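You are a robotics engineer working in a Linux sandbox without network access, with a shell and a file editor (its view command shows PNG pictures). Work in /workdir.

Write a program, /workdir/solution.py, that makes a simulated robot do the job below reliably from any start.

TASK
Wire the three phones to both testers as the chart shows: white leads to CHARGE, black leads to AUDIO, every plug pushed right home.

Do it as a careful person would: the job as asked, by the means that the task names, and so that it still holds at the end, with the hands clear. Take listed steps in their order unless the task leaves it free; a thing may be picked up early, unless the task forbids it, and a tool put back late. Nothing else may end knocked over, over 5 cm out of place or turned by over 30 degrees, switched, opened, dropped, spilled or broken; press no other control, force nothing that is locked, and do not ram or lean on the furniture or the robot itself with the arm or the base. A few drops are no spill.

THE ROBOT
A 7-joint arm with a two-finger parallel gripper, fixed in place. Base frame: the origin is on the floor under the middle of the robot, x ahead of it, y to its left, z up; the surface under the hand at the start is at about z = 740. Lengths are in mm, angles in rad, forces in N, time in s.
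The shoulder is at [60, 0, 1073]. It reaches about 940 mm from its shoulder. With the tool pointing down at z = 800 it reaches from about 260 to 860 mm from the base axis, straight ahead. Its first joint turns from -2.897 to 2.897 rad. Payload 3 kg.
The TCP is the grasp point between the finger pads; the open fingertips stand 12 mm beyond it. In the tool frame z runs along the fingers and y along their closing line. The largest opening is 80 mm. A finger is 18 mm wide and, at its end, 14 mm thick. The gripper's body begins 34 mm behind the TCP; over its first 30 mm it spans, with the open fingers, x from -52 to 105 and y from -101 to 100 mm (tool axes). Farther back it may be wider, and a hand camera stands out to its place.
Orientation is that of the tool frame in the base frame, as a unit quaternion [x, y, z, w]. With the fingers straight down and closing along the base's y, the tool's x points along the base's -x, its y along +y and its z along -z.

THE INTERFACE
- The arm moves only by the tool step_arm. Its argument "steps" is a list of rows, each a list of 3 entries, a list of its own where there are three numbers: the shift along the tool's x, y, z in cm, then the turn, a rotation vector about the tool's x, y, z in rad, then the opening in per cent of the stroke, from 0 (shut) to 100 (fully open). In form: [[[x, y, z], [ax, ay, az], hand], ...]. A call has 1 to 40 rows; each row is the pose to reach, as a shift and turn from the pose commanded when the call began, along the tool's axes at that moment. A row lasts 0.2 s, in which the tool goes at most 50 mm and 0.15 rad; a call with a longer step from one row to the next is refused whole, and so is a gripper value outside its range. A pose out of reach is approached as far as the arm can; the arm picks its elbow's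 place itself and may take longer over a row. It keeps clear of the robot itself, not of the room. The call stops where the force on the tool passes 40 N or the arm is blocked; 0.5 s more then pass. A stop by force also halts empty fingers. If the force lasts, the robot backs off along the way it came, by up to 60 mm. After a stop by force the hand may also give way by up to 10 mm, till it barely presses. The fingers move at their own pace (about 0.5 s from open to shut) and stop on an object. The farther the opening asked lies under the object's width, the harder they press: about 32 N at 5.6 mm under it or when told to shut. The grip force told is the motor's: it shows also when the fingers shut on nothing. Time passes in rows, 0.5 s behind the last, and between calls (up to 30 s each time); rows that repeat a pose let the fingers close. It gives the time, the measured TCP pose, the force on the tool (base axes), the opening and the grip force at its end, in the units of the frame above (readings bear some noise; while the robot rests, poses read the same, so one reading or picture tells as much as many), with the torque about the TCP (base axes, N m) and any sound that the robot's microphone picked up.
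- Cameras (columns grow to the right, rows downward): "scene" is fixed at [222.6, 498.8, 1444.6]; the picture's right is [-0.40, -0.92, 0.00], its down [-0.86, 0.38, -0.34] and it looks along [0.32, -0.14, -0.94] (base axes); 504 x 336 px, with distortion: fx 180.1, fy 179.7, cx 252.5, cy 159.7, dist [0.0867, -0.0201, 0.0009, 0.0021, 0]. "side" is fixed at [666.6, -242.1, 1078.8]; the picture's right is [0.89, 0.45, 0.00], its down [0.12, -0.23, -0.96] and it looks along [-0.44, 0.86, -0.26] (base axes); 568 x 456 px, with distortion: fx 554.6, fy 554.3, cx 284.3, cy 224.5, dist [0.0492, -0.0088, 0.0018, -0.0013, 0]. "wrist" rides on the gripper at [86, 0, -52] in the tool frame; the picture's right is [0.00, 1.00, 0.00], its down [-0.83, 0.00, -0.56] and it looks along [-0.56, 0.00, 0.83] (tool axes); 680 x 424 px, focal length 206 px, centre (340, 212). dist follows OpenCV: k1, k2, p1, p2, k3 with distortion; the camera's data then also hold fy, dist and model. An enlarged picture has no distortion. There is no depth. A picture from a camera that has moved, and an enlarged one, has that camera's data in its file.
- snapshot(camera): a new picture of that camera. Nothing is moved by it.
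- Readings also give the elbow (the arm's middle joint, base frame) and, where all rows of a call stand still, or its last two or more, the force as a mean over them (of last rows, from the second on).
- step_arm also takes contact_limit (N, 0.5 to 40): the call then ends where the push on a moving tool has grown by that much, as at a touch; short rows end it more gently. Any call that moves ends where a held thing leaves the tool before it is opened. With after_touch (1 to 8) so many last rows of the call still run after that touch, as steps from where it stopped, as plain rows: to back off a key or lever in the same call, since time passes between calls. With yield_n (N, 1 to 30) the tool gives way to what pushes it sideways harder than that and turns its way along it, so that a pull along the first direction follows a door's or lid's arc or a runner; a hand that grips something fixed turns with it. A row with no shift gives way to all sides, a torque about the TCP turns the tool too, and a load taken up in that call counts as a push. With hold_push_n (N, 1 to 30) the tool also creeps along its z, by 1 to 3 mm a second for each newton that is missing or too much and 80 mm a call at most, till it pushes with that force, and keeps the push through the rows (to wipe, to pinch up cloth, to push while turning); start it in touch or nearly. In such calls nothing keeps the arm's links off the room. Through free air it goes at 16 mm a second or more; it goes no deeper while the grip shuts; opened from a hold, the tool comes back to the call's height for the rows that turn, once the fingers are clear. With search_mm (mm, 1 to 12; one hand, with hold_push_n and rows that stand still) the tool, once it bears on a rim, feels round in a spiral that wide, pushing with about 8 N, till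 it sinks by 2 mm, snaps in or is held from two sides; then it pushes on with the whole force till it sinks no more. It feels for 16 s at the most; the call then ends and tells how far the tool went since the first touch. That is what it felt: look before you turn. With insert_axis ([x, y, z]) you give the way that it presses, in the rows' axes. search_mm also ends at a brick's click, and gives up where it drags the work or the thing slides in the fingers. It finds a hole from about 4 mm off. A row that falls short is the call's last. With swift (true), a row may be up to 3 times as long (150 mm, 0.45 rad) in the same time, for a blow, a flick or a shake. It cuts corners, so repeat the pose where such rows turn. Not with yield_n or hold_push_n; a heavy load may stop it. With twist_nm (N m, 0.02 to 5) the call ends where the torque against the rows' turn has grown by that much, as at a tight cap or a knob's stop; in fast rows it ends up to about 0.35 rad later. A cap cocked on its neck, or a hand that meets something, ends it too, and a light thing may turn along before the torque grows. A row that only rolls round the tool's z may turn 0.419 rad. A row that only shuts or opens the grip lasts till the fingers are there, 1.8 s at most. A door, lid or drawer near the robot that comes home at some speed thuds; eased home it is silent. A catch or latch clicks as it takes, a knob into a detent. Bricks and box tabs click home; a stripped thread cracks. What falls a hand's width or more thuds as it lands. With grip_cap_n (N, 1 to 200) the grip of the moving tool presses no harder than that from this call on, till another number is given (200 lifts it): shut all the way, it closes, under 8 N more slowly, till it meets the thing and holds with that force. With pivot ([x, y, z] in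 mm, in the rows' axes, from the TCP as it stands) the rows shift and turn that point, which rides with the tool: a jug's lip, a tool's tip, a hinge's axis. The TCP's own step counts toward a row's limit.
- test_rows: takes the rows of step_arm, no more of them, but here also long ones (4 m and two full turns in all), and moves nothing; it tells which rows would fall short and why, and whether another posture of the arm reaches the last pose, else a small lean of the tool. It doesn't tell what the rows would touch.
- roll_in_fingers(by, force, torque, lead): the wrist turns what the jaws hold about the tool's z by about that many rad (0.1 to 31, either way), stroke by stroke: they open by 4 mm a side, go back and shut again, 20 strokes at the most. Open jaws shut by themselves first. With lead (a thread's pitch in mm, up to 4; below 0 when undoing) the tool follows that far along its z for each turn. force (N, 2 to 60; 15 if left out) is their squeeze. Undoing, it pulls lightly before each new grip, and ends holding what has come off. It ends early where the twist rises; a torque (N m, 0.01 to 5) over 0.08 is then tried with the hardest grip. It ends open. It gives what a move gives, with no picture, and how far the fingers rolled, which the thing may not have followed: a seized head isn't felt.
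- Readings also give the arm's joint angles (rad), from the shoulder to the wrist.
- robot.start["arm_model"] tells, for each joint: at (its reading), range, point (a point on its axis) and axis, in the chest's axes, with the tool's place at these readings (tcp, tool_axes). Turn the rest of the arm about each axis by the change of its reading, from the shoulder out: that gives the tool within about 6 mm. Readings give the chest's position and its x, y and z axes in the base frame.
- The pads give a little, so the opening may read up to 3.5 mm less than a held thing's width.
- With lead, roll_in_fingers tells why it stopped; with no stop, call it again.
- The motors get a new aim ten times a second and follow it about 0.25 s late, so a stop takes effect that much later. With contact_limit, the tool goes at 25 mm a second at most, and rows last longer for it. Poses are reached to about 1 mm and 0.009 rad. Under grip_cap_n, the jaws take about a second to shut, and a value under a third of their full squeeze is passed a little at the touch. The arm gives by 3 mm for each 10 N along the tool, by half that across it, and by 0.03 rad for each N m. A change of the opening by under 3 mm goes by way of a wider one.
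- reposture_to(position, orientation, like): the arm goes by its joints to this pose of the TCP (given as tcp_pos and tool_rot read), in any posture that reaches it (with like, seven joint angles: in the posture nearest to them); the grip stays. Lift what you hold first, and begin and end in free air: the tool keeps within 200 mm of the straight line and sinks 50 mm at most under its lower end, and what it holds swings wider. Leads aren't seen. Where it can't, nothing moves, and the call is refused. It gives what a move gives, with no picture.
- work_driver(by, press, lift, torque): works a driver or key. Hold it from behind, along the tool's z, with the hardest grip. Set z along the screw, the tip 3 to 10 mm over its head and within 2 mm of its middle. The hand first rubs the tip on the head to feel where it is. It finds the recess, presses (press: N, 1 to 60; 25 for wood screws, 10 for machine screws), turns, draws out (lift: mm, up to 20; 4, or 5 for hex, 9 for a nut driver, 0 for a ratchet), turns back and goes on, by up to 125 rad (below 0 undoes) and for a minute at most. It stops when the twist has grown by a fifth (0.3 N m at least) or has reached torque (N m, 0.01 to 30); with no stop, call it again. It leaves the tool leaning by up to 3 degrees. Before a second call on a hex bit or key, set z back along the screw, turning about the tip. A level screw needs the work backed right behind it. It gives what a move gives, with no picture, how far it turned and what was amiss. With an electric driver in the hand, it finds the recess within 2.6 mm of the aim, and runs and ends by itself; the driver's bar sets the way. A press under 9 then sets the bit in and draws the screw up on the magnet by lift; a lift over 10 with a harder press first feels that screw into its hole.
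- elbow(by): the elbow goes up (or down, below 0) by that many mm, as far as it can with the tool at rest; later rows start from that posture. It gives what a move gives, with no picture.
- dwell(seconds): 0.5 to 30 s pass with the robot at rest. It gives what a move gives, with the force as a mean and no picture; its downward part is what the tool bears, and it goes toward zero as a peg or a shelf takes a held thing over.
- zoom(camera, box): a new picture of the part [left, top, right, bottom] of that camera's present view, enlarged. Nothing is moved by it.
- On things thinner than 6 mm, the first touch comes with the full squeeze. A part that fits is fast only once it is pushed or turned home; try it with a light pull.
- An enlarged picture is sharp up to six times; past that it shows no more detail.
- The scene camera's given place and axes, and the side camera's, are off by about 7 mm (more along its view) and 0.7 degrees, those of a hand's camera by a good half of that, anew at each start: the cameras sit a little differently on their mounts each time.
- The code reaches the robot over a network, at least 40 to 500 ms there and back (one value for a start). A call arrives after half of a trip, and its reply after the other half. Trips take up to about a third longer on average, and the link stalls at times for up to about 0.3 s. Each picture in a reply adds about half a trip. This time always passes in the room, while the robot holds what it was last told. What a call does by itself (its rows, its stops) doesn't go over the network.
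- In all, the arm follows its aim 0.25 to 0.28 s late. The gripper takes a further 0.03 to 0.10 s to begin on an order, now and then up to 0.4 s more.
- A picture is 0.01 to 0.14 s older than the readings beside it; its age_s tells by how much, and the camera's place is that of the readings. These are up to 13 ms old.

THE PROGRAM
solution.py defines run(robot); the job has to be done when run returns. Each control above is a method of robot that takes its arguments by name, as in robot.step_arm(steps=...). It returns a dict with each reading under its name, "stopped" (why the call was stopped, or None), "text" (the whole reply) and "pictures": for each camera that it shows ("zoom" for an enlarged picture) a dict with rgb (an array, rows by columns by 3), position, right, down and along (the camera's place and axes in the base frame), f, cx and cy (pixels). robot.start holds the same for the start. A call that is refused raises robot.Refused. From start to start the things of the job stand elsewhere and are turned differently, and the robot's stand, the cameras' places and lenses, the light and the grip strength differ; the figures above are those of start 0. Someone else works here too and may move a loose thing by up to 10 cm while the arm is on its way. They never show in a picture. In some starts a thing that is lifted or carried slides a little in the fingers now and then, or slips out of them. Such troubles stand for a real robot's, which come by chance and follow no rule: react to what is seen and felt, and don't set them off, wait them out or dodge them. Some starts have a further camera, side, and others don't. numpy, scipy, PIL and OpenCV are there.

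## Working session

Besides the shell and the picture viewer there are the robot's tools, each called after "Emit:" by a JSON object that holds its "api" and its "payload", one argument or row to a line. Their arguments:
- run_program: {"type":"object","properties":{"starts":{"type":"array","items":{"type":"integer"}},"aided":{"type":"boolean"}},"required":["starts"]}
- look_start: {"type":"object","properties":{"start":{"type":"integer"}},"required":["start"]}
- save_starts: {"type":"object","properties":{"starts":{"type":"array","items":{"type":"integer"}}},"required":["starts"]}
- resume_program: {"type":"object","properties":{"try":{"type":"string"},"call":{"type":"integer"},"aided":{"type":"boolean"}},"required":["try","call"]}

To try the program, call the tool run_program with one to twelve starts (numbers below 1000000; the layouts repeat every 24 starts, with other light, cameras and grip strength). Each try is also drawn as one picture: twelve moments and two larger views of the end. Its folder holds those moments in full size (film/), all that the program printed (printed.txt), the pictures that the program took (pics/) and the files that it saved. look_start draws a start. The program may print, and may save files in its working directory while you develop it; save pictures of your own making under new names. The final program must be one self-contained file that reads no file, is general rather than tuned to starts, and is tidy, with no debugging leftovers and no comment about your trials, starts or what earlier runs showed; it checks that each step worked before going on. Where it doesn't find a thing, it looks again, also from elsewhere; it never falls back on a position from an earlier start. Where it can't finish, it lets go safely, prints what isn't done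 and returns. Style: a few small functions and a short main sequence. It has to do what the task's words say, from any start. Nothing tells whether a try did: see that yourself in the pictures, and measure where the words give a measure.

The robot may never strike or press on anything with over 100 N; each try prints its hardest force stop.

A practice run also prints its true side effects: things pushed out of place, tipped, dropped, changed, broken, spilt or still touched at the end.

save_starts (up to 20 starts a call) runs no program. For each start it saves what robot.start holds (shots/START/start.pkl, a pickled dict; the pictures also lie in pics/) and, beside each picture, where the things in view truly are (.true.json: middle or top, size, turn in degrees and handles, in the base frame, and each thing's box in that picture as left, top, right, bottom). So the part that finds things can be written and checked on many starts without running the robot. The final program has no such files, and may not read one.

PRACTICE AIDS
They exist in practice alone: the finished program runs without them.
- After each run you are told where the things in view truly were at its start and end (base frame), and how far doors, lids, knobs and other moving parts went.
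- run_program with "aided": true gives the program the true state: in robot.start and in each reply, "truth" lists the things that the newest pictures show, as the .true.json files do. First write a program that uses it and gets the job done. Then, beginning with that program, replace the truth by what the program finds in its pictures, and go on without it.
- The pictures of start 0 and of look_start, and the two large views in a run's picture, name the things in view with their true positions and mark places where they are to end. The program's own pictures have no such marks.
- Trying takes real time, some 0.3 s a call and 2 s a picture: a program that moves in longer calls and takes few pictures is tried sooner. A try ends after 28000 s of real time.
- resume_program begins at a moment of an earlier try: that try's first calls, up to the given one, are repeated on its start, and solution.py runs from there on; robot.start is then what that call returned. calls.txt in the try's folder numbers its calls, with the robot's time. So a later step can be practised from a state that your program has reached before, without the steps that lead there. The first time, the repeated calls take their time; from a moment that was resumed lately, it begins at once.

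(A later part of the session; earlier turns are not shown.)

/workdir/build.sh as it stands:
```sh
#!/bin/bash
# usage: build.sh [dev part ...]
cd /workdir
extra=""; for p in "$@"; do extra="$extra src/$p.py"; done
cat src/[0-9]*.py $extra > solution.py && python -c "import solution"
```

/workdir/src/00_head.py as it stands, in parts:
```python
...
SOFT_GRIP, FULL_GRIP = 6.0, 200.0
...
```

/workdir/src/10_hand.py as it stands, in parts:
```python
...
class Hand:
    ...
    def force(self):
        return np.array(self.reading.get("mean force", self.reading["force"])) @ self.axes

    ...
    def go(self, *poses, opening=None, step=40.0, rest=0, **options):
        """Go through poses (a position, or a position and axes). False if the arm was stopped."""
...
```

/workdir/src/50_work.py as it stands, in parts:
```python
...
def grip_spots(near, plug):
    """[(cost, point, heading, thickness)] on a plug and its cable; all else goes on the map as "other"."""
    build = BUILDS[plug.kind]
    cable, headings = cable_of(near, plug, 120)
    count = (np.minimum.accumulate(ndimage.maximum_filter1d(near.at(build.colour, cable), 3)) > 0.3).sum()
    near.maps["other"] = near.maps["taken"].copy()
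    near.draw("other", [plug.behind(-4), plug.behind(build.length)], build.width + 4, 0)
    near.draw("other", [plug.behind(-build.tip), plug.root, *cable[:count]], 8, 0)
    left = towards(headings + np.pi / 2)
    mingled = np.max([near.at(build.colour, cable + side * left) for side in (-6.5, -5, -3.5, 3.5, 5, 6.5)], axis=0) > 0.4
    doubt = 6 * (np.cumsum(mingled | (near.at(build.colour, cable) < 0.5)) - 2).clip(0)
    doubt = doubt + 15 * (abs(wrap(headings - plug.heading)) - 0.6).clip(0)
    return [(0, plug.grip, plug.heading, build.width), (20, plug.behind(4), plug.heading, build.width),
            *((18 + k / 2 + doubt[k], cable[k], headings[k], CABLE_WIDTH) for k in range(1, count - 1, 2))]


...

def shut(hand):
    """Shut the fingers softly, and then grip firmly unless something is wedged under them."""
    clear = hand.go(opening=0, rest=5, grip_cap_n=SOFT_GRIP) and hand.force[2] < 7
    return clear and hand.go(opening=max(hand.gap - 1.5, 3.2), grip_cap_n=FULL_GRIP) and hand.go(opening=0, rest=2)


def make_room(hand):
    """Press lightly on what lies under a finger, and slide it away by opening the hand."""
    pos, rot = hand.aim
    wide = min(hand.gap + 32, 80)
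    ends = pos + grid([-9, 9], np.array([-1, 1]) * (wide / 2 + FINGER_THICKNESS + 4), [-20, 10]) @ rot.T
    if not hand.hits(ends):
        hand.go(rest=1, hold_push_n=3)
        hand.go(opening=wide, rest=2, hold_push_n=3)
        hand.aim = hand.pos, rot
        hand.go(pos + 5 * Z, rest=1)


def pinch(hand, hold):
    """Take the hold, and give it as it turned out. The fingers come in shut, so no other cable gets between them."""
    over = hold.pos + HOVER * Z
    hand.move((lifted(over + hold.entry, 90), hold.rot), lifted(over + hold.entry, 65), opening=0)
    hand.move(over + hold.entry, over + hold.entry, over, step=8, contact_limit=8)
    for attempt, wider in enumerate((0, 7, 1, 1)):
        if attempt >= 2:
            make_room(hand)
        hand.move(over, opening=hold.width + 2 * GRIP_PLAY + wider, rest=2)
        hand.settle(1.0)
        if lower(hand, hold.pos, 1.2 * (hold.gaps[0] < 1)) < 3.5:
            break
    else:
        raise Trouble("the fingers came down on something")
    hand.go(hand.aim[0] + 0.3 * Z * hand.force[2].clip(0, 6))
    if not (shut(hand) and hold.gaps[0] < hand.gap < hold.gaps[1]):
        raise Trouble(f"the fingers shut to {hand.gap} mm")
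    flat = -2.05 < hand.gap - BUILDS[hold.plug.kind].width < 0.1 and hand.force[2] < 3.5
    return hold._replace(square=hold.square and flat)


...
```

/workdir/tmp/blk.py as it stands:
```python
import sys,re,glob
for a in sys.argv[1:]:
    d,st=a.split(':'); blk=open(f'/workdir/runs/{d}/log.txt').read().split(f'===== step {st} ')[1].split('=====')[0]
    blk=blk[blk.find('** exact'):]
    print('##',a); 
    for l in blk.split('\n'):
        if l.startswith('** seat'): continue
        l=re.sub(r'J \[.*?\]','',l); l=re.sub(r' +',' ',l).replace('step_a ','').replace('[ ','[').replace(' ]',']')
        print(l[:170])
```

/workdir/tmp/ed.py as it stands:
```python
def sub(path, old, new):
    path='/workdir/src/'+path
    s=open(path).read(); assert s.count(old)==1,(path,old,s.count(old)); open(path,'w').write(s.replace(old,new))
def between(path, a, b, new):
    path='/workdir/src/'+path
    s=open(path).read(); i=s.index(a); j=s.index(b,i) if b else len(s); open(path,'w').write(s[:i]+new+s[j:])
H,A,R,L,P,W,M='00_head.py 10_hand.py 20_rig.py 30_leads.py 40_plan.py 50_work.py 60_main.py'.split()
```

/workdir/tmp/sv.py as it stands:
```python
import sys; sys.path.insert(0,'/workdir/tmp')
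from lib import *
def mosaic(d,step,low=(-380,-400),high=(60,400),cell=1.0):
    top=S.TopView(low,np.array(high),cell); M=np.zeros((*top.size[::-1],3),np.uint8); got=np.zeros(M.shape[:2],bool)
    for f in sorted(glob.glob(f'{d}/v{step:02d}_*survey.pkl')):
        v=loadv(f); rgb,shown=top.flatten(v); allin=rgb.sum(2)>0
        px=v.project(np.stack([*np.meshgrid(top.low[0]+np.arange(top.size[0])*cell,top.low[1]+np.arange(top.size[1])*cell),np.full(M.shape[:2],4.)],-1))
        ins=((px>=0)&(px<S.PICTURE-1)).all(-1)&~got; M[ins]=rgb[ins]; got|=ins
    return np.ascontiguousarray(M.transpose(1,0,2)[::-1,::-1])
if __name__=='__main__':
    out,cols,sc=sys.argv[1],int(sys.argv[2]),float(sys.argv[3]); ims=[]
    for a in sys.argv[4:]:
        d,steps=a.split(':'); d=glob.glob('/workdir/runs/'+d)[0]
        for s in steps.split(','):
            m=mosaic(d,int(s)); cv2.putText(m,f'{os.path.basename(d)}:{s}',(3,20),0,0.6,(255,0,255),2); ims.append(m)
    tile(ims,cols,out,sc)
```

```bash
cd /workdir; grep -h -B5 "gripped gap" runs/026_start154/log.txt | sed -E 's/J \[[^]]*\]//' | cut -c1-150 | head -70
```

```text
33 t47 step_a n6 contact=3 pos [ -95.9 -137.1   13.5] h-3 F [-0.  -0.3 -0.3] gap 15.2 G0.0   
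34 t48 step_a n1  pos [ -95.6 -137.6   13.6] h-3 F [0.4 0.5 0.1] gap 15.2 G0.0   
35 t51 step_a n6 grip_ca=6.0 pos [ -95.6 -137.6   13.6] h-3 F [-0.2 -0.2  0.1] gap 7.4 G13.4   
36 t52 step_a n1 grip_ca=200.0 pos [ -95.6 -137.6   13.6] h-3 F [-0.2  0.   0. ] gap 7.4 G13.1   
37 t58 step_a n3  pos [ -95.6 -137.6   13.6] h-3 F [ 0. -0. -0.] gap 7.4 G13.7   
** gripped gap 7.4  above 0.1  TRUE black front [ -82.1 -137.8] z4.0 h-3 tilt90
--
64 t99 step_a n6 contact=3 pos [ -97.7 -180.1   13. ] h-0 F [ 0.8 -0.   1. ] gap 15.1 G0.1   
65 t100 step_a n1  pos [ -97.7 -180.2   13.2] h-0 F [0.4 0.1 0.1] gap 15.1 G0.2   
66 t102 step_a n6 grip_ca=6.0 pos [ -97.7 -180.2   13.2] h-0 F [-0.   0.   0.1] gap 6.9 G22.3   
67 t103 step_a n1 grip_ca=200.0 pos [ -97.7 -180.2   13.2] h-0 F [ 0.   0.1 -0.2] gap 6.9 G23.0   
68 t104 step_a n3  pos [ -97.7 -180.2   13.2] h-0 F [ 0.2  0.3 -0. ] gap 6.9 G23.0   
** gripped gap 6.9  above -0.3  TRUE black front [ -84.2 -180.5] z4.0 h-0 tilt90
--
100 t151 step_a n6 contact=3 pos [-97.6 -50.8  12.6] h7 F [ 0.1  0.1 -0.2] gap 14.9 G0.1   
101 t152 step_a n1  pos [-97.6 -50.8  12.8] h7 F [0.1 0.1 0.2] gap 14.9 G0.1   
102 t154 step_a n6 grip_ca=6.0 pos [-97.6 -50.8  12.8] h7 F [-0.1 -0.2  0. ] gap 7.5 G11.0   
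103 t155 step_a n1 grip_ca=200.0 pos [-97.6 -50.8  12.8] h7 F [-0.  -0.2  0.2] gap 7.5 G11.1   
104 t162 step_a n3  pos [-97.6 -50.8  12.8] h7 F [ 0.  -0.   0.1] gap 7.5 G10.8   
** gripped gap 7.5  above -0.7  TRUE black front [-83.5 -48.8] z4.0 h7 tilt90
--
133 t211 step_a n6 contact=3 pos [-102.1  -11.3   13.3] h27 F [-0.1  0.4  1.1] gap 14.8 G0.0   
134 t212 step_a n1  pos [-102.1  -11.2   13.2] h27 F [-0.4  0.  -1. ] gap 14.8 G0.0   
135 t215 step_a n6 grip_ca=6.0 pos [-102.2  -11.3   13.2] h27 F [ 0.  -0.1 -0.1] gap 6.8 G22.1   
136 t216 step_a n1 grip_ca=200.0 pos [-102.1  -11.2   13.2] h27 F [ 0.1  0.  -0. ] gap 6.8 G21.7   
137 t217 step_a n3  pos [-102.2  -11.3   13.2] h27 F [-0.  -0.1 -0.1] gap 6.8 G21.9   
** gripped gap 6.8  above -0.3  TRUE black front [-89.3  -4.2] z4.0 h28 tilt90
--
168 t263 step_a n6 contact=3 pos [-57.4 176.5  13.8] h13 F [-0.6  0.4 -0.4] gap 22.9 G0.0   
169 t264 step_a n1  pos [-57.4 176.5  14. ] h13 F [-0.3  0.1  0.2] gap 22.9 G0.1   
170 t267 step_a n6 grip_ca=6.0 pos [-57.4 176.3  14.1] h12 F [0.  0.  0.2] gap 15.5 G5.5   
171 t268 step_a n1 grip_ca=200.0 pos [-57.4 176.3  14.1] h12 F [ 0.2 -0.2  0.1] gap 15.5 G5.5   
172 t269 step_a n3  pos [-57.4 176.3  14.1] h12 F [ 0.  -0.   0.2] gap 15.1 G32.1   
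** gripped gap 15.1  above -0.1  TRUE wide front [-43.2 178.9] z4.0 h12 tilt91
--
203 t316 step_a n6 contact=3 pos [-48.1 134.2  16.2] h18 F [ 0.5 -0.8 -0.1] gap 19.0 G0.1   
204 t317 step_a n1  pos [-48.2 134.2  16.2] h18 F [-0.1  0.  -0.3] gap 19.0 G0.0   
205 t320 step_a n6 grip_ca=6.0 pos [-48.1 134.   16.2] h19 F [0.1 0.1 0. ] gap 11.2 G6.9   
206 t320 step_a n1 grip_ca=200.0 pos [-48.1 134.   16.2] h19 F [-0.   0.  -0.2] gap 11.2 G6.6   
207 t322 step_a n3  pos [-48.1 134.   16.2] h19 F [0.1 0.  0.2] gap 10.6 G32.2   
** gripped gap 10.6  above 1.5  TRUE slim front [-32.8 139.1] z3.0 h19 tilt90
--
236 t368 step_a n6 contact=3 pos [-121.7  138.7   13.4] h11 F [-0.4  0.5 -0.3] gap 22.8 G0.0   
237 t368 step_a n1  pos [-121.7  138.7   13.4] h11 F [ 0.1  0.2 -0. ] gap 22.8 G0.0   
238 t371 step_a n6 grip_ca=6.0 pos [-121.7  138.7   13.4] h11 F [-0.  0.  0.] gap 15.8 G4.9   
239 t372 step_a n1 grip_ca=200.0 pos [-121.7  138.7   13.4] h11 F [-0.1  0.2  0.1] gap 15.8 G5.8   
240 t373 step_a n3  pos [-121.7  138.7   13.4] h11 F [-0.1 -0.2  0.1] gap 14.9 G31.6   
** gripped gap 14.9  above -0.1  TRUE wide front [-107.6  141.3] z4.0 h11 tilt90
--
269 t418 step_a n6 contact=3 pos [-119.7   97.    15.4] h10 F [ 0.3 -0.7  0.6] gap 19.0 G0.1  touch 
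270 t419 step_a n1  pos [-119.7   97.    15.5] h10 F [ 1.3 -0.   0.6] gap 19.0 G0.0   
271 t421 step_a n6 grip_ca=6.0 pos [-119.7   97.    15.6] h10 F [ 0.2 -0.2 -0. ] gap 11.4 G4.9   
272 t422 step_a n1 grip_ca=200.0 pos [-119.7   97.    15.6] h10 F [ 0.2 -0.3  0.5] gap 11.4 G4.8   
273 t424 step_a n3  pos [-119.7   97.    15.6] h10 F [-0.1 -0.2  0. ] gap 11.0 G31.1   
** gripped gap 11.0  above 2.1  TRUE slim front [-105.9   99.3] z3.0 h10 tilt90
```

```bash
cd /workdir/tmp; python steps.py '026_start*:0-9'; python steps.py '024_start*'
```

```text
##### 026_start154 8 steps ["PRINT Not done: these sockets are still empty: [('wide', 166.0), ('slim', 89.0), ('jack', 62.0), ('jack', -198.0)]"]
1 j(-82,-139,-4|90)>[j-110] x99 
2 j(-84,-181,0|87)>[j-166] x100 
3 j(-83,-49,9|95)>[j-230] x99 
4 j(-89,-4,28|97)>[j-24] x99 
5 w(-43,180,11|100)>[w230] x100 
6 s(-33,139,15|100)>[s3] x100 
7 w(-108,141,11|95)>[w198] x100 
8 s(-107,100,11|100)>[s-83] x100 e0,8 c73 
##### 026_start158 8 steps ["PRINT Not done: these sockets are still empty: [('wide', 166.0), ('slim', 89.0), ('slim', 3.0), ('jack', 62.0), ('jack', -198.0)]"]
1 j(-43,-57,0|95)>[j-230] x97 
2 j(-48,-15,2|98)>[j-24] x97 
3 j(-86,-151,-26|95)>[j-166] x97 
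4 j(-51,-123,-32|95)>[j-110] x98@z7.0 
5 w(-79,178,-11|98)>[w198] x100 S 
6 s(-75,131,6|100)>[s-83] x100 
7 s(-98,201,38|88)>[s3] x84 PLUG sk-0.15 e4,4  ROOM ROOM !the fingers came down on something 
8 w(-37,68,-15|96)>[w230] x100 S 
##### 026_start163 8 steps ["PRINT Not done: these sockets are still empty: [('wide', 198.0), ('wide', 166.0), ('slim', 89.0), ('slim', -83.0), ('jack', 62.0), ('jack', -24.0), ('jack', -198.0), ('jack', -230.0)]"]
1 w(-60,59,-11|99)>[w230] x100 
2 s(-70,17,-15|100)>[s3] x100 
3 s(-32,153,-24|94)>[s89] x100 CABLE sk0.60 e-4,0  !the fingers shut to 4.7 mm 
4 s(-32,164,-17|86)>[s89] x96 sk-0.15 c179 ROOM ROOM !the fingers came down on something 
5 j(-82,-130,-9|89)>[j-110] x97 
6 j(-67,-176,6|85)>[j-166] x99 
7 s(-31,164,-17|93)>[s89] x99 CABLE e0,-8 c93 !the fingers shut to 0.0 mm 
8 s(-30,164,-15|96)>[s89] x100 sk0.15 e0,-8 c255 ROOM ROOM !the fingers came down on something 
##### 026_start187 8 steps ["PRINT Not done: these sockets are still empty: [('wide', 198.0), ('slim', -83.0), ('jack', -24.0), ('jack', -230.0)]"]
1 w(-61,59,-11|98)>[w230] x99 
2 EXTRA s(-71,18,-13|100)>[s3] x100 S 
3 s(-34,155,-19|100)>[s89] x100 sk0.15 e0,-8 c167 ROOM ROOM S 
4 w(-40,201,2|92)>[w166] x92 e0,-20 c20 ROOM S 
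5 j(-82,-131,-11|90)>[j-110] x98 
6 j(-69,-175,6|83)>[j-166] x96 
7 j(-75,-227,-4|77)>[j62] x97 
8 j(-84,-268,-62|84)>[j-198] x94 sk0.30  S 
##### 024_start148 14 steps ['PRINT All twelve plugs are home.']
11 s(-22,272,23|100)>[s-83] x100 CABLE  
13 j(-14,-15,-41|49)>[j-24] ODD x54 CABLE e0,16  
##### 024_start151 15 steps ['PRINT All twelve plugs are home.']
9 j(-24,-144,38|82)>[j-110] x91 CABLE sk-0.15 c144 !the fingers shut to 9.1 mm 
10 j(48,-324,19|88)>[j-166] x94 sk0.45  S S S 
12 j(-16,-143,30|83)>[j62] x92 CABLE sk-1.05 e-12,-28  !the fingers shut to 7.2 mm 
13 j(-14,-146,17|65)>[j62] x82 CABLE  
14 j(-58,-177,4|79)>[j-198] ODD x81@z8.5 S S 
15 j(-52,-116,48|76)>[j62] ODD x76@z7.8 sk-0.30 e-8,-16  [j-166]1.40 PUSH (13 seats)
##### 024_start154 12 steps ['PRINT All twelve plugs are home.']
##### 024_start156 13 steps ['PRINT All twelve plugs are home.']
3 EXTRA w(-36,144,-23|100)>[w166] x100 S 
4 EXTRA s(-37,103,-28|98)>[s89] x100 sk0.15  
11 w(-79,155,15|82)>[w198] x97 CABLE sk-0.30 e16,8 c2 
13 s(-88,79,-73|100)>[s-83] x81 e0,-12  [w230]1.00 [w166]0.90 [s-83]1.60 PUSH (13 seats)
##### 024_start158 31 steps ['PRINT All twelve plugs are home.']
7 s(-99,200,36|80)>[s3] x82 PLUG sk-0.30 e-4,8  !the fingers came down on something 
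10 j(57,-332,-34|97)>[j-198] x98 CABLE  
11 s(-85,182,30|53)>[s3] x76 PLUG sk-0.45 e0,28  !the fingers came down on something 
12 w(-94,175,56|77)>[w230] x92 sk-0.60 e-12,12  !the fingers came down on something 
13 EXTRA j(25,-287,-54|89)>[j-198] x69@z14.3 !the plug cannot be reached 
14 s(-57,139,13|100)>[s3] x91 PLUG sk-0.60 e0,-12 c14 
15 s(-62,222,41|95)>[s3] x100 sk-0.15 c1 !the fingers came down on something 
16 s(-64,220,47|99)>[s3] x100 PLUG sk-0.30 c2 
18 w(-73,188,62|81)>[w230] x92 sk-0.15 e-16,0 c64 !the fingers came down on something 
19 w(-66,180,69|94)>[w230] x100 CABLE e-4,0 c90 
22 j(25,-287,-54|30)>[j62] x63 CABLE sk0.75 e-24,4  !the fingers shut to 0.3 mm 
24 j(18,-281,-43|92)>[j62] x71@z10.6 !the plug cannot be reached 
25 j(-138,-194,152|36)>[j62] ODD x14 (11 seats)
27 j(18,-281,-43|95)>[j62] x73@z12.1 !the plug cannot be reached 
29 [w166]0.90 DRAW [j-198] POP (11 seats)
30 [w198]0.90 j(-99,-205,-52|60)>[j62] x73@z6.9 e12,12 c12 !the fingers came down on something (11 seats)
##### 024_start163 30 steps ['PRINT All twelve plugs are home.']
3 s(-33,154,-22|95)>[s89] x100 e-4,-8 c138 !the fingers came down on something 
6 s(-32,154,-22|96)>[s89] x100 CABLE sk0.45 e-4,0 c2 POP !the lead is caught, or has slipped o 
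7 EXTRA [w230]None [w230]None [w230]None w(-10,241,21|72)>[w230] x100 CABLE sk-0.15 e8,4 c116 !the fingers came down on something (6 seats)
8 w(-10,242,21|74)>[w230] x100 CABLE c93 
9 w(-51,227,38|60)>[w230] x97 sk-0.15 c266 !the fingers came down on something 
10 w(-50,227,41|69)>[w230] x99 sk-0.15 c246 !the fingers came down on something 
11 w(-50,228,41|97)>[w230] x100 PLUG sk-0.15 c117 
13 s(-58,172,2|88)>[s89] x97 CABLE sk0.15 e4,-12  
14 s(-66,123,-32|90)>[s89] x97 CABLE e0,-20 c19 
15 w(-72,102,-17|97)>[w166] x98 CABLE e0,-4 c48 
19 j(-75,-270,-2|85)>[j62] x98 S S S pushed False False  S S S pushed False False  !the plug did not go in 
20 j(-64,66,22|91)>[j62] x98 pushed False False  S S pushed False False  !the plug did not go in 
22 j(-93,-58,6|86)>[j-230] x94 CABLE c6 STOP !the fingers shut to 0.0 mm 
23 j(-93,-57,4|80)>[j-230] x90 e12,-4 c146 !the fingers came down on something 
24 j(-100,-36,-2|76)>[j-230] x89 CABLE c6 !the lead is caught, or has slipped o 
26 j(-99,-24,28|59)>[j-24] x86 e-16,12  !the fingers came down on something 
28 w(-68,273,22|78)>[w198] x100 CABLE  
##### 024_start165 33 steps ['PRINT All twelve plugs are home.']
1 j(-49,-4,9|98)>[j62] x97 S S S pushed False False  S S S pushed False False  !the lead is caught, or has slipped o 
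2 j(-82,-87,-49|78)>[j-166] x77@z6.9 e0,-4 c5 S S pushed False False  !the plug slipped out 
3 j(-107,-49,-9|82)>[j-166] x79 sk-0.60  S S S pushed False False  S S S pushed False False  !the plug did not go in 
12 j(-2,-318,11|93)>[j-166] x93 S S S pushed False False  S S S pushed False False  !the plug did not go in 
14 j(-17,-296,-38|93)>[j-166] x75 sk0.60  S S S pushed False False  S S S pushed False False  !the plug did not go in 
15 j(-46,-273,-52|78)>[j-166] x79@z6.5 sk0.60  S S S pushed False False  S S S pushed False False  !the plug did not go in 
16 j(-98,-292,-69|66)>[j-166] x86@z7.9 S S S pushed False False  S S S pushed False False  !the plug did not go in 
17 j(-72,-256,-58|70)>[j-166] x91 sk0.30  S S S pushed False False  S S S pushed False False  !the plug did not go in 
18 j(-80,-174,-23|77)>[j-166] x59@z11.9 sk-0.30 c7 S S S pushed False False  S S S pushed False False  !the plug did not go in 
19 j(-33,-153,-32|88)>[j-166] x79 sk0.60  S S S pushed False False  S S S pushed False False  !the plug did not go in 
20 j(-41,-161,-2|91)>[j-166] x91 sk0.45 e0,12  S S S pushed False False  S S S pushed False False  !the plug did not go in 
21 DRAW [j-110] POP S 
22 [j62]None [j62]None [j62]None j(-66,-201,56|56)>[j-198] ODD x76 e-4,-20  (13 seats)
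23 j(-11,-207,5|30)>[j62] ODD x79@z11.4 CABLE sk0.15 e-28,-32  !the fingers shut to 0.1 mm 
24 j(-95,-143,-34|29)>[j62] ODD x29@z7.2 
25 j(-4,-176,23|40)>[j62] ODD x47@z12.7 
26 [j62]None [j62]None [j62]None j(-7,-180,32|34)>[j62] ODD x34@z9.9 (14 seats)
27 j(-114,-130,142|33)>[j62] ODD x28 
28 j(-5,-175,26|35)>[j62] ODD x39@z12.0 
29 j(-95,-144,-34|27)>[j62] ODD x27@z12.9 
30 [j62]None [j62]None [j62]None [j-166]None DRAW [j-198] POP S (15 seats)
31 [j62]None [j62]None [j62]None j(-10,-181,15|38)>[j62] ODD x74@z7.1 CABLE e-16,-24 c8 !the fingers shut to 0.0 mm (14 seats)
32 j(-13,-147,30|74)>[j62] ODD x91 CABLE  
33 j(-68,-225,9|70)>[j62] ODD x78@z8.4 sk0.15  S S (12 seats)
##### 024_start166 16 steps ['PRINT All twelve plugs are home.']
7 j(-63,-139,-23|95)>[j-110] x90 S S S pushed False False  S S S pushed False False  !the plug did not go in 
10 w(71,331,23|84)>[w198] x100 CABLE  
11 w(-28,305,-19|64)>[w198] x95 CABLE  
15 j(23,-278,-9|100)>[j-110] x98 CABLE  
16 j(-70,-308,-52|79)>[j-110] x90@z6.5 sk0.30  S S [w198]1.10 PUSH (13 seats)
##### 024_start175 33 steps ['PRINT All twelve plugs are home.']
2 j(-92,-33,34|88)>[j-24] x96 pushed False False  S S pushed False False  !the plug did not go in 
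9 j(-23,-145,41|82)>[j-24] x88 CABLE sk-0.30 c26 !the fingers shut to 10.9 mm 
10 j(-18,-149,28|79)>[j-24] x89 CABLE sk-0.90  !the fingers shut to 7.4 mm 
11 j(-13,-154,15|67)>[j-24] x84 CABLE sk-0.15  !the fingers shut to 5.7 mm 
12 j(-14,-155,17|74)>[j-24] x93 CABLE sk-0.30 c2 !the fingers shut to 5.9 mm 
13 j(-13,-167,11|59)>[j-24] x86 CABLE sk0.60  
14 j(35,-285,17|95)>[j-166] x96 CABLE  
16 j(-9,-268,-2|98)>[j-110] x96 CABLE  
18 j(-75,-83,77|65)>[j-24] x69 sk0.15 e-4,-4 c115 !the fingers shut to 14.3 mm 
19 j(-72,-83,77|55)>[j-24] x68@z7.1 CABLE e-8,-4 c23 
20 j(-79,-101,65|77)>[j-24] x82 PLUG sk0.45  
21 j(-51,-145,49|65)>[j-24] x88 sk-0.45 e-8,-28  S S pushed False False  S pushed False False  !the plug did not go in 
22 j(-63,56,58|77)>[j-24] x73@z12.8 PLUG sk0.30  !the fingers shut to 0.0 mm 
23 j(-58,53,77|91)>[j-24] x94 sk-0.60 e8,-4 c81 !the fingers shut to 15.6 mm 
24 j(-56,51,69|73)>[j-24] x71 PLUG sk-0.45  
25 DRAW [j-230] POP 
26 PUSH [j-24]None [j-24]None [j-24]None j(-176,-123,101|73)>[j-24] x88 S pushed False False  !the plug slipped out (13 seats)
27 j(-234,-279,-161|92)>[j-198] x100 DOWN8.3 
28 j(-249,-263,-161|93)>[j-198] x99 DOWN8.6 
31 j(-79,-104,-39|36)>[j-24] ODD x23@z25.1 
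32 j(-84,-79,-26|32)>[j-24] ODD x39@z17.1 
33 [j-24]5.10 [j-24]4.30 [j-24]5.50 PUSH !no plug was found for the empty sock (27 seats)
##### 024_start180 15 steps ['PRINT All twelve plugs are home.']
8 j(-14,-20,-41|68)>[j-24] x53 CABLE sk0.15 e-16,-20  
9 j(-105,-83,-93|93)>[j-24] x86@z7.8 DOWN8.3 
10 j(-210,-50,-161|74)>[j-24] x88@z7.7 PLUG sk-0.15  
11 j(-193,-96,-157|63)>[j-24] x66 c3 S S 
15 s(-21,114,-43|92)>[s89] x90 sk0.45  S [s3]1.40 PUSH (13 seats)
##### 024_start187 48 steps ["PRINT Not done: these sockets are still empty: [('wide', 166.0)]"]
3 s(-33,154,-22|99)>[s89] x100 sk0.15 e0,-8 c148 !the fingers came down on something 
4 s(-33,154,-19|98)>[s89] x100 CABLE sk0.60 c2 POP !the lead is caught, or has slipped o 
5 EXTRA [w230]None [w230]None [w230]None w(-10,256,26|75)>[w230] x100 CABLE  (4 seats)
6 w(-11,257,34|76)>[w230] x100 CABLE sk-0.15 e-4,0 c102 !the fingers came down on something 
7 w(-11,256,37|76)>[w230] x100 CABLE e-8,12 c96 !the fingers shut to 0.1 mm 
9 EXTRA w(111,-260,4|59)>[w230] x0 
10 THUD [w230]None [w230]None [w230]None DRAW [s3] POP S pushed False False  !the plug slipped out (4 seats)
11 [w230]None [w230]None [w230]None [s3]3.50 [s3]3.60 [s3]3.40 PUSH w(-78,209,26|81)>[w230] x80 CABLE sk-0.15 e4,-20 c47 !the fingers shut to 0.1 mm (7 seats)
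12 w(-158,110,-56|79)>[w230] x69 CABLE  
13 w(-185,94,-62|82)>[w230] x78 e-24,-4  DOWN13.4 
14 w(-159,110,-54|83)>[w230] x73@z8.5 PLUG e-20,-4  
15 w(-200,78,-69|91)>[w230] x73@z10.5 PLUG  
16 EXTRA [w230]None [w230]None [w230]None j(-82,-130,-11|91)>[j-110] x95 (4 seats)
17 EXTRA [w230]None [w230]None [w230]None j(-67,-176,6|79)>[j-166] x95 (5 seats)
18 EXTRA [w230]None [w230]None [w230]None j(-74,-228,-4|82)>[j62] x95 (6 seats)
19 EXTRA [w230]None [w230]None [w230]None j(-84,-269,-62|85)>[j-198] x92 sk0.30  (7 seats)
20 EXTRA [w230]None [w230]None [w230]None j(-101,-37,11|89)>[j-230] x98 c4 (8 seats)
21 EXTRA [w230]None [w230]None [w230]None j(-84,-71,37|93)>[j-24] x99 (9 seats)
22 EXTRA [w230]None [w230]None [w230]None s(-71,195,-9|93)>[s-83] x99 e0,-12 c292 !the fingers came down on something (10 seats)
23 EXTRA s(-70,197,-6|90)>[s-83] x97 CABLE sk0.15 e8,-12 c59 
24 EXTRA [w230]None [w230]None [w230]None w(-69,177,9|86)>[w230] x100 PLUG sk0.45  (10 seats)
25 EXTRA [w230]None [w230]None [w230]None w(-78,131,17|91)>[w198] x82@z7.7 PLUG sk0.30  (10 seats)
26 EXTRA [w230]None [w230]None [w230]None w(-48,114,23|100)>[w198] x100 sk0.30 c4 (10 seats)
27 w(-154,124,-73|88)>[w230] x62@z11.2 CABLE sk0.15 e-12,-12  !the fingers shut to 0.0 mm 
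28 EXTRA s(-17,183,-33|92)>[s-83] x30@z12.9 
30 [w230]None [w230]None [w230]None w(-180,197,39|30)>[w230] x28@z7.8 (11 seats)
31 EXTRA s(-16,182,-34|89)>[s-83] x26@z10.7 
34 [w230]None [w230]None [w230]None DRAW [w198] POP (11 seats)
35 EXTRA [w230]None [w230]None [w230]None w(-75,270,17|83)>[w230] x100 (11 seats)
36 EXTRA s(-169,119,-144|89)>[s-83] x79@z8.6 CABLE  
38 EXTRA w(-152,56,151|65)>[w166] ODD x64 CABLE e20,8  
39 w(-171,53,142|100)>[w166] ODD x81@z10.8 CABLE sk0.30 e-24,-8 c24 
40 s(-211,69,-125|100)>[s89] ODD x95 CABLE  
41 s(-231,54,-120|100)>[s89] ODD x99 !the lead is caught, or has slipped o 
42 s(-234,50,-118|100)>[s89] ODD x100 !the lead is caught, or has slipped o 
43 s(-234,44,-112|99)>[s89] ODD x97 PLUG  
44 s(-259,62,-120|100)>[s89] ODD x99 !the lead is caught, or has slipped o 
45 s(-259,61,-120|100)>[s89] ODD x98 !the lead is caught, or has slipped o 
46 s(-259,61,-120|100)>[s89] ODD x99 PLUG  
47 s(-228,45,-103|99)>[s89] ODD x100 PLUG sk0.30  
48 s(-256,53,-112|100)>[s89] ODD x99 sk0.60  
##### 024_start190 17 steps ['PRINT All twelve plugs are home.']
7 w(72,332,26|92)>[w198] x99 CABLE sk-0.30  
8 s(86,291,13|99)>[s-83] x99 CABLE sk-0.30 e0,-4 c63 !the fingers came down on something 
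11 s(86,291,11|99)>[s-83] x99 CABLE sk-0.30 e-4,0 c12 !the fingers shut to 0.4 mm 
12 s(87,291,13|100)>[s-83] x99 CABLE sk-0.45 e-4,0 c46 
16 j(22,-276,-5|99)>[j62] x97 CABLE  
```

```bash
cd /workdir/tmp; python blk.py 026_start163:4 | sed -E 's/J \[[^]]*\]//' | cut -c1-170; python blk.py 026_start187:3 | sed -E 's/J \[[^]]*\]//' | cut -c1-170 | head -45
```

```text
## 026_start163:4
** exact 0.2s s(-32,164,-14|96) [-32.3 164.5] z 3.5 p 0 TRUE slim front [-32.8 164.4] z3.0 h-16 tilt90
** hold 0.1s SQUARE [-48. 169. 15.] h-22 lean 0.3 skew -0.15 w14.9 entry [0. 0.] clutter 179
124 t201 n7 pos [-49.2 167.1 65.] h-22 F [0.1 -0.1 0.9] gap 0.2 G25.1 
125 t204 n7 contact=8 pos [-48.3 168.6 24.7] h-22 F [0.3 0.2 0.3] gap 0.2 G25.9 
126 t205 n3 pos [-48.3 168.6 24.7] h-22 F [-0.2 0.4 -0.1] gap 22.1 G0.1 
127 t207 n6 contact=3 pos [-48. 168.7 22.3] h-22 F [0.6 -0. 0.2] gap 22.1 G0.0 touch 
128 t208 n3 pos [-48.3 168.1 25.6] h-22 F [-0. -0.1 0.] gap 28.6 G0.1 
129 t209 n6 contact=3 pos [-47.7 168.4 22.1] h-22 F [-0.7 -0.3 1.2] gap 28.6 G0.0 touch 
** make room
130 t210 n2 hold_pu=3 pos [-46.2 168.1 22.2] h-22 F [-0.3 -0.1 2.6] gap 29.0 G0.0 
131 t212 n3 hold_pu=3 pos [-45.9 167.9 17.7] h-22 F [0.4 0.1 0.1] gap 60.9 G0.1 
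132 t213 n2 pos [-48.2 169. 26.6] h-22 F [0.6 -0.7 -0.4] gap 60.9 G0.1 
133 t214 n3 pos [-48.2 169. 25.5] h-22 F [-0. 0.1 -0.] gap 22.8 G0.0 
134 t216 n6 contact=3 pos [-49. 169.4 22.3] h-22 F [-0.1 -0.1 1.4] gap 22.7 G0.1 touch 
** make room
135 t217 n2 hold_pu=3 pos [-48.2 169.2 22.] h-22 F [-1.2 0.6 2.6] gap 22.8 G0.0 
136 t218 n3 hold_pu=3 pos [-48.3 169. 21.2] h-22 F [-0.3 1.2 2.] gap 55.2 G0.5 
137 t219 n2 pos [-47.5 169. 25.1] h-22 F [-0.5 -0.4 -0.2] gap 55.0 G0.1 
138 t220 n3 pos [-47.2 168.9 23.3] h-22 F [0.1 -0. -0.2] gap 22.9 G0.0 
139 t222 n3 pos [-47.2 169.1 24.5] h-23 F [0. -0.1 0.] gap 22.9 G0.1 
140 t223 n3 pos [-48.6 167.7 25.3] h-22 F [-0.1 -0.1 0.2] gap 22.9 G0.0 
141 t224 n3 pos [-48.4 169. 25.5] h-22 F [-0.1 0. 0.] gap 22.9 G0.1 
142 t226 n6 contact=3 pos [-48.4 169.4 22.2] h-22 F [1.2 -0.1 0.8] gap 22.9 G0.1 touch 
!! pinch: the fingers came down on something
PRINT Trying again: the fingers came down on something
143 t227 n3 pos [-56.2 168.4 38.9] h-22 F [0.9 -0.4 -0.4] gap 22.9 G0.1 
144 t228 n1 grip_ca=200.0 pos [-55.9 168.4 38.9] h-22 F [0.1 0. -0.2] gap 34.9 G0.1 
145 t236 n19 contact=6 pos [-54.8 168.4 221.8] h-22 F [-0.4 -0.3 -0.8] gap 34.9 G0.0 

## 026_start187:3
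** exact 0.2s s(-34,155,-19|100) [-33.5 155.5] z 2.7 p 0 TRUE slim front [-34.1 156.3] z3.0 h-20 tilt90
** hold 0.1s SQUARE [-49. 161. 15.] h-11 lean 0.3 skew 0.15 w14.9 entry [0. -8.] clutter 167
97 t162 n6 pos [-50. 151.7 64.6] h-11 F [0.6 0.1 -0.7] gap 0.0 G34.5 
98 t164 n7 contact=8 pos [-49. 160.9 25.1] h-11 F [-0.7 0.3 -0.3] gap 0.0 G34.0 
99 t166 n3 pos [-48.7 160.5 25.6] h-11 F [-0.1 -0.2 0.2] gap 22.1 G0.1 
100 t168 n6 contact=3 pos [-48.4 160.8 22.2] h-11 F [-0.3 -0.6 1.5] gap 22.1 G0.1 touch 
101 t169 n3 pos [-48.2 160.6 25.3] h-11 F [-0.1 0.2 0.2] gap 28.9 G0.1 
102 t170 n3 pos [-50.4 160.6 25.2] h-11 F [-0. 0. -0.1] gap 28.9 G0.2 
103 t172 n3 pos [-49.1 160.4 25.4] h-11 F [0. -0.3 -0.2] gap 28.9 G0.1 
104 t173 n6 contact=3 pos [-48.6 160.6 22.5] h-11 F [0.2 -0.4 1.] gap 28.9 G0.0 touch 
** make room
105 t174 n2 hold_pu=3 pos [-47.4 160.5 22.4] h-11 F [-0.3 -0.8 2.9] gap 28.8 G0.0 
106 t176 n3 hold_pu=3 pos [-47.9 160.3 22.3] h-11 F [-0.1 -0.9 3.2] gap 61.2 G0.0 
107 t177 n2 pos [-49.4 161.2 25.] h-11 F [0.5 -0.4 -0.2] gap 61.0 G0.0 
108 t179 n3 pos [-49.2 161.2 23.4] h-11 F [0.5 0.3 -0.1] gap 22.9 G0.0 
109 t180 n3 pos [-49.5 160.4 24.2] h-11 F [-0.2 0.5 0.1] gap 22.9 G0.1 
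110 t181 n3 pos [-49.6 161.5 25.6] h-11 F [0.2 -0.2 0.2] gap 22.9 G0.1 
111 t183 n3 pos [-49.5 160.4 25.4] h-11 F [-0. -0.3 0.] gap 22.9 G0.0 
112 t184 n6 contact=3 pos [-49.6 159.3 22.4] h-11 F [-0.6 0. -0.5] gap 22.9 G0.0 touch 
** make room
113 t185 n2 hold_pu=3 pos [-49.6 159.3 22.2] h-11 F [-0.7 -0.5 3.1] gap 22.8 G0.1 
114 t187 n3 hold_pu=3 pos [-49.1 159.3 22.1] h-11 F [-0.1 -1.9 3.7] gap 54.7 G0.0 
115 t188 n2 pos [-50.7 160.9 26.6] h-11 F [0.8 -0.4 0.2] gap 54.6 G0.1 
116 t190 n3 pos [-50.7 160.9 24.5] h-11 F [-0.1 0.1 -0.2] gap 22.7 G0.0 
117 t191 n3 pos [-49. 161. 25.1] h-11 F [-0.1 0.6 -0.3] gap 22.7 G0.0 
118 t193 n6 contact=3 pos [-48.7 161. 14.9] h-11 F [-0.1 -0.4 0.4] gap 22.7 G0.1 
119 t194 n1 pos [-48.6 161. 15.2] h-11 F [0.3 0.3 0.2] gap 22.7 G0.1 
120 t197 n6 grip_ca=6.0 pos [-48.5 161. 15.1] h-11 F [-0. 0. -0.] gap 11.7 G4.2 
121 t198 n1 grip_ca=200.0 pos [-48.5 161. 15.1] h-11 F [0.2 -0. -0.] gap 11.0 G16.7 
122 t200 n3 pos [-48.6 161. 15.1] h-11 F [0.2 0.4 -0.2] gap 10.3 G40.4 
** gripped gap 10.3 above -0.1 TRUE slim front [-32.3 157.9] z4.0 h-11 tilt91
124 t202 n2 pos [-49.4 160.4 25.1] h-11 F [-0.4 0.9 0.8] gap 10.3 G40.7 
125 t208 n10 contact=8 pos [-53.4 89.3 65.4] h-0 F [0.8 0.2 -1.5] gap 10.3 G40.8 
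126 t210 n6 contact=6 pos [-29.4 89.3 46.3] h-0 F [0.9 0.4 -0.5] gap 10.3 G40.5 
127 t211 n3 pos [-29.2 89.2 46.6] h-0 F [0. 0. -0.1] gap 10.3 G40.4 
** ready: [s89] front at [-13.2 0.1 -0.5] TRUE slim front [-12.3 89.3] z35.0 h-0 tilt91
129 t214 n10 contact=5 pos [-21.5 88.8 46.2] h-0 F [-0.9 -0.5 0.7] gap 10.3 G40.7 touch 
130 t215 n1 pos [-22.3 88.9 46.1] h-0 F [2.5 0.2 -2.1] gap 10.3 G40.1 
131 t221 n4 hold_pu=10 search_=4.0 insert_=[-1. -0. 0.3] pos [-17.3 88.8 45.2] h-0 F [-7.2 0.4 1.8] gap 10.3 G40.7 STOP stopped in row 4: it sank and bears again, or is h
 TEXT mean force: [-5.41, -4.84, 1.77] | the tool went since the first touch: [2.2, 2.1, -1.0] | heard: snap | stopped in row 4: it sank and bears again, or is held from 
132 t223 n7 contact=8.8 pos [-16.3 89.2 45.2] h-0 F [-0.4 0.6 -0.5] gap 10.3 G40.8 touch 
133 t224 n1 pos [-16.3 89.2 45.2] h-0 F [-0.6 0.3 0.3] gap 10.3 G40.8 
** pushed True True [-0.5 0.1 -2.1]
134 t226 n3 pos [-16.3 89.8 45.1] h-0 F [-0.1 0.2 -0.3] gap 14.9 G0.1 
```

```bash
cd /workdir/tmp; cat > e1.py <<'EOF'
from ed import *
between(W,'def shut(hand):','def make_room','''def shut(hand):
    return hand.go(opening=0, rest=4)


def shuts_freely(hand):
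    """Shut the fingers softly, to feel whether something wedges under them, and open them a little again."""
    free = hand.go(opening=0, rest=5, grip_cap_n=SOFT_GRIP) and hand.force[2] < 7
    return hand.go(opening=hand.gap + 3.5, rest=1, grip_cap_n=FULL_GRIP) and free


''')
sub(W,'if not (shut(hand) and hold.gaps[0]','if not (shuts_freely(hand) and shut(hand) and hold.gaps[0]')
sub(W,'*((18 + k / 2 + doubt[k], cable[k]','*((18 + max(k / 2, 2 * k - 20) + doubt[k], cable[k]')
EOF
python e1.py; cd ..; ./build.sh dev_common dev_log; timeout 500 python tmp/smoke.py 1 2>&1 | tail -3
```

```text
    j=P.Job(h,links); j.seated=set(seated); P.MAX_STEPS=int(sys.argv[2])
                                                            ~~~~~~~~^^^
IndexError: list index out of range
```

```bash
cd /workdir; timeout 500 python tmp/smoke.py 1 2 2>&1 | tail -3; mkdir -p src_v9; cp src/*.py src_v9/
```

```text
these sockets are still empty: [('wide', 230.0), ('wide', 198.0), ('wide', 166.0), ('slim', 89.0), ('slim', 3.0), ('slim', -83.0), ('jack', 62.0), ('jack', -24.0), ('jack', -110.0), ('jack', -166.0), ('jack', -198.0), ('jack', -230.0)]
```

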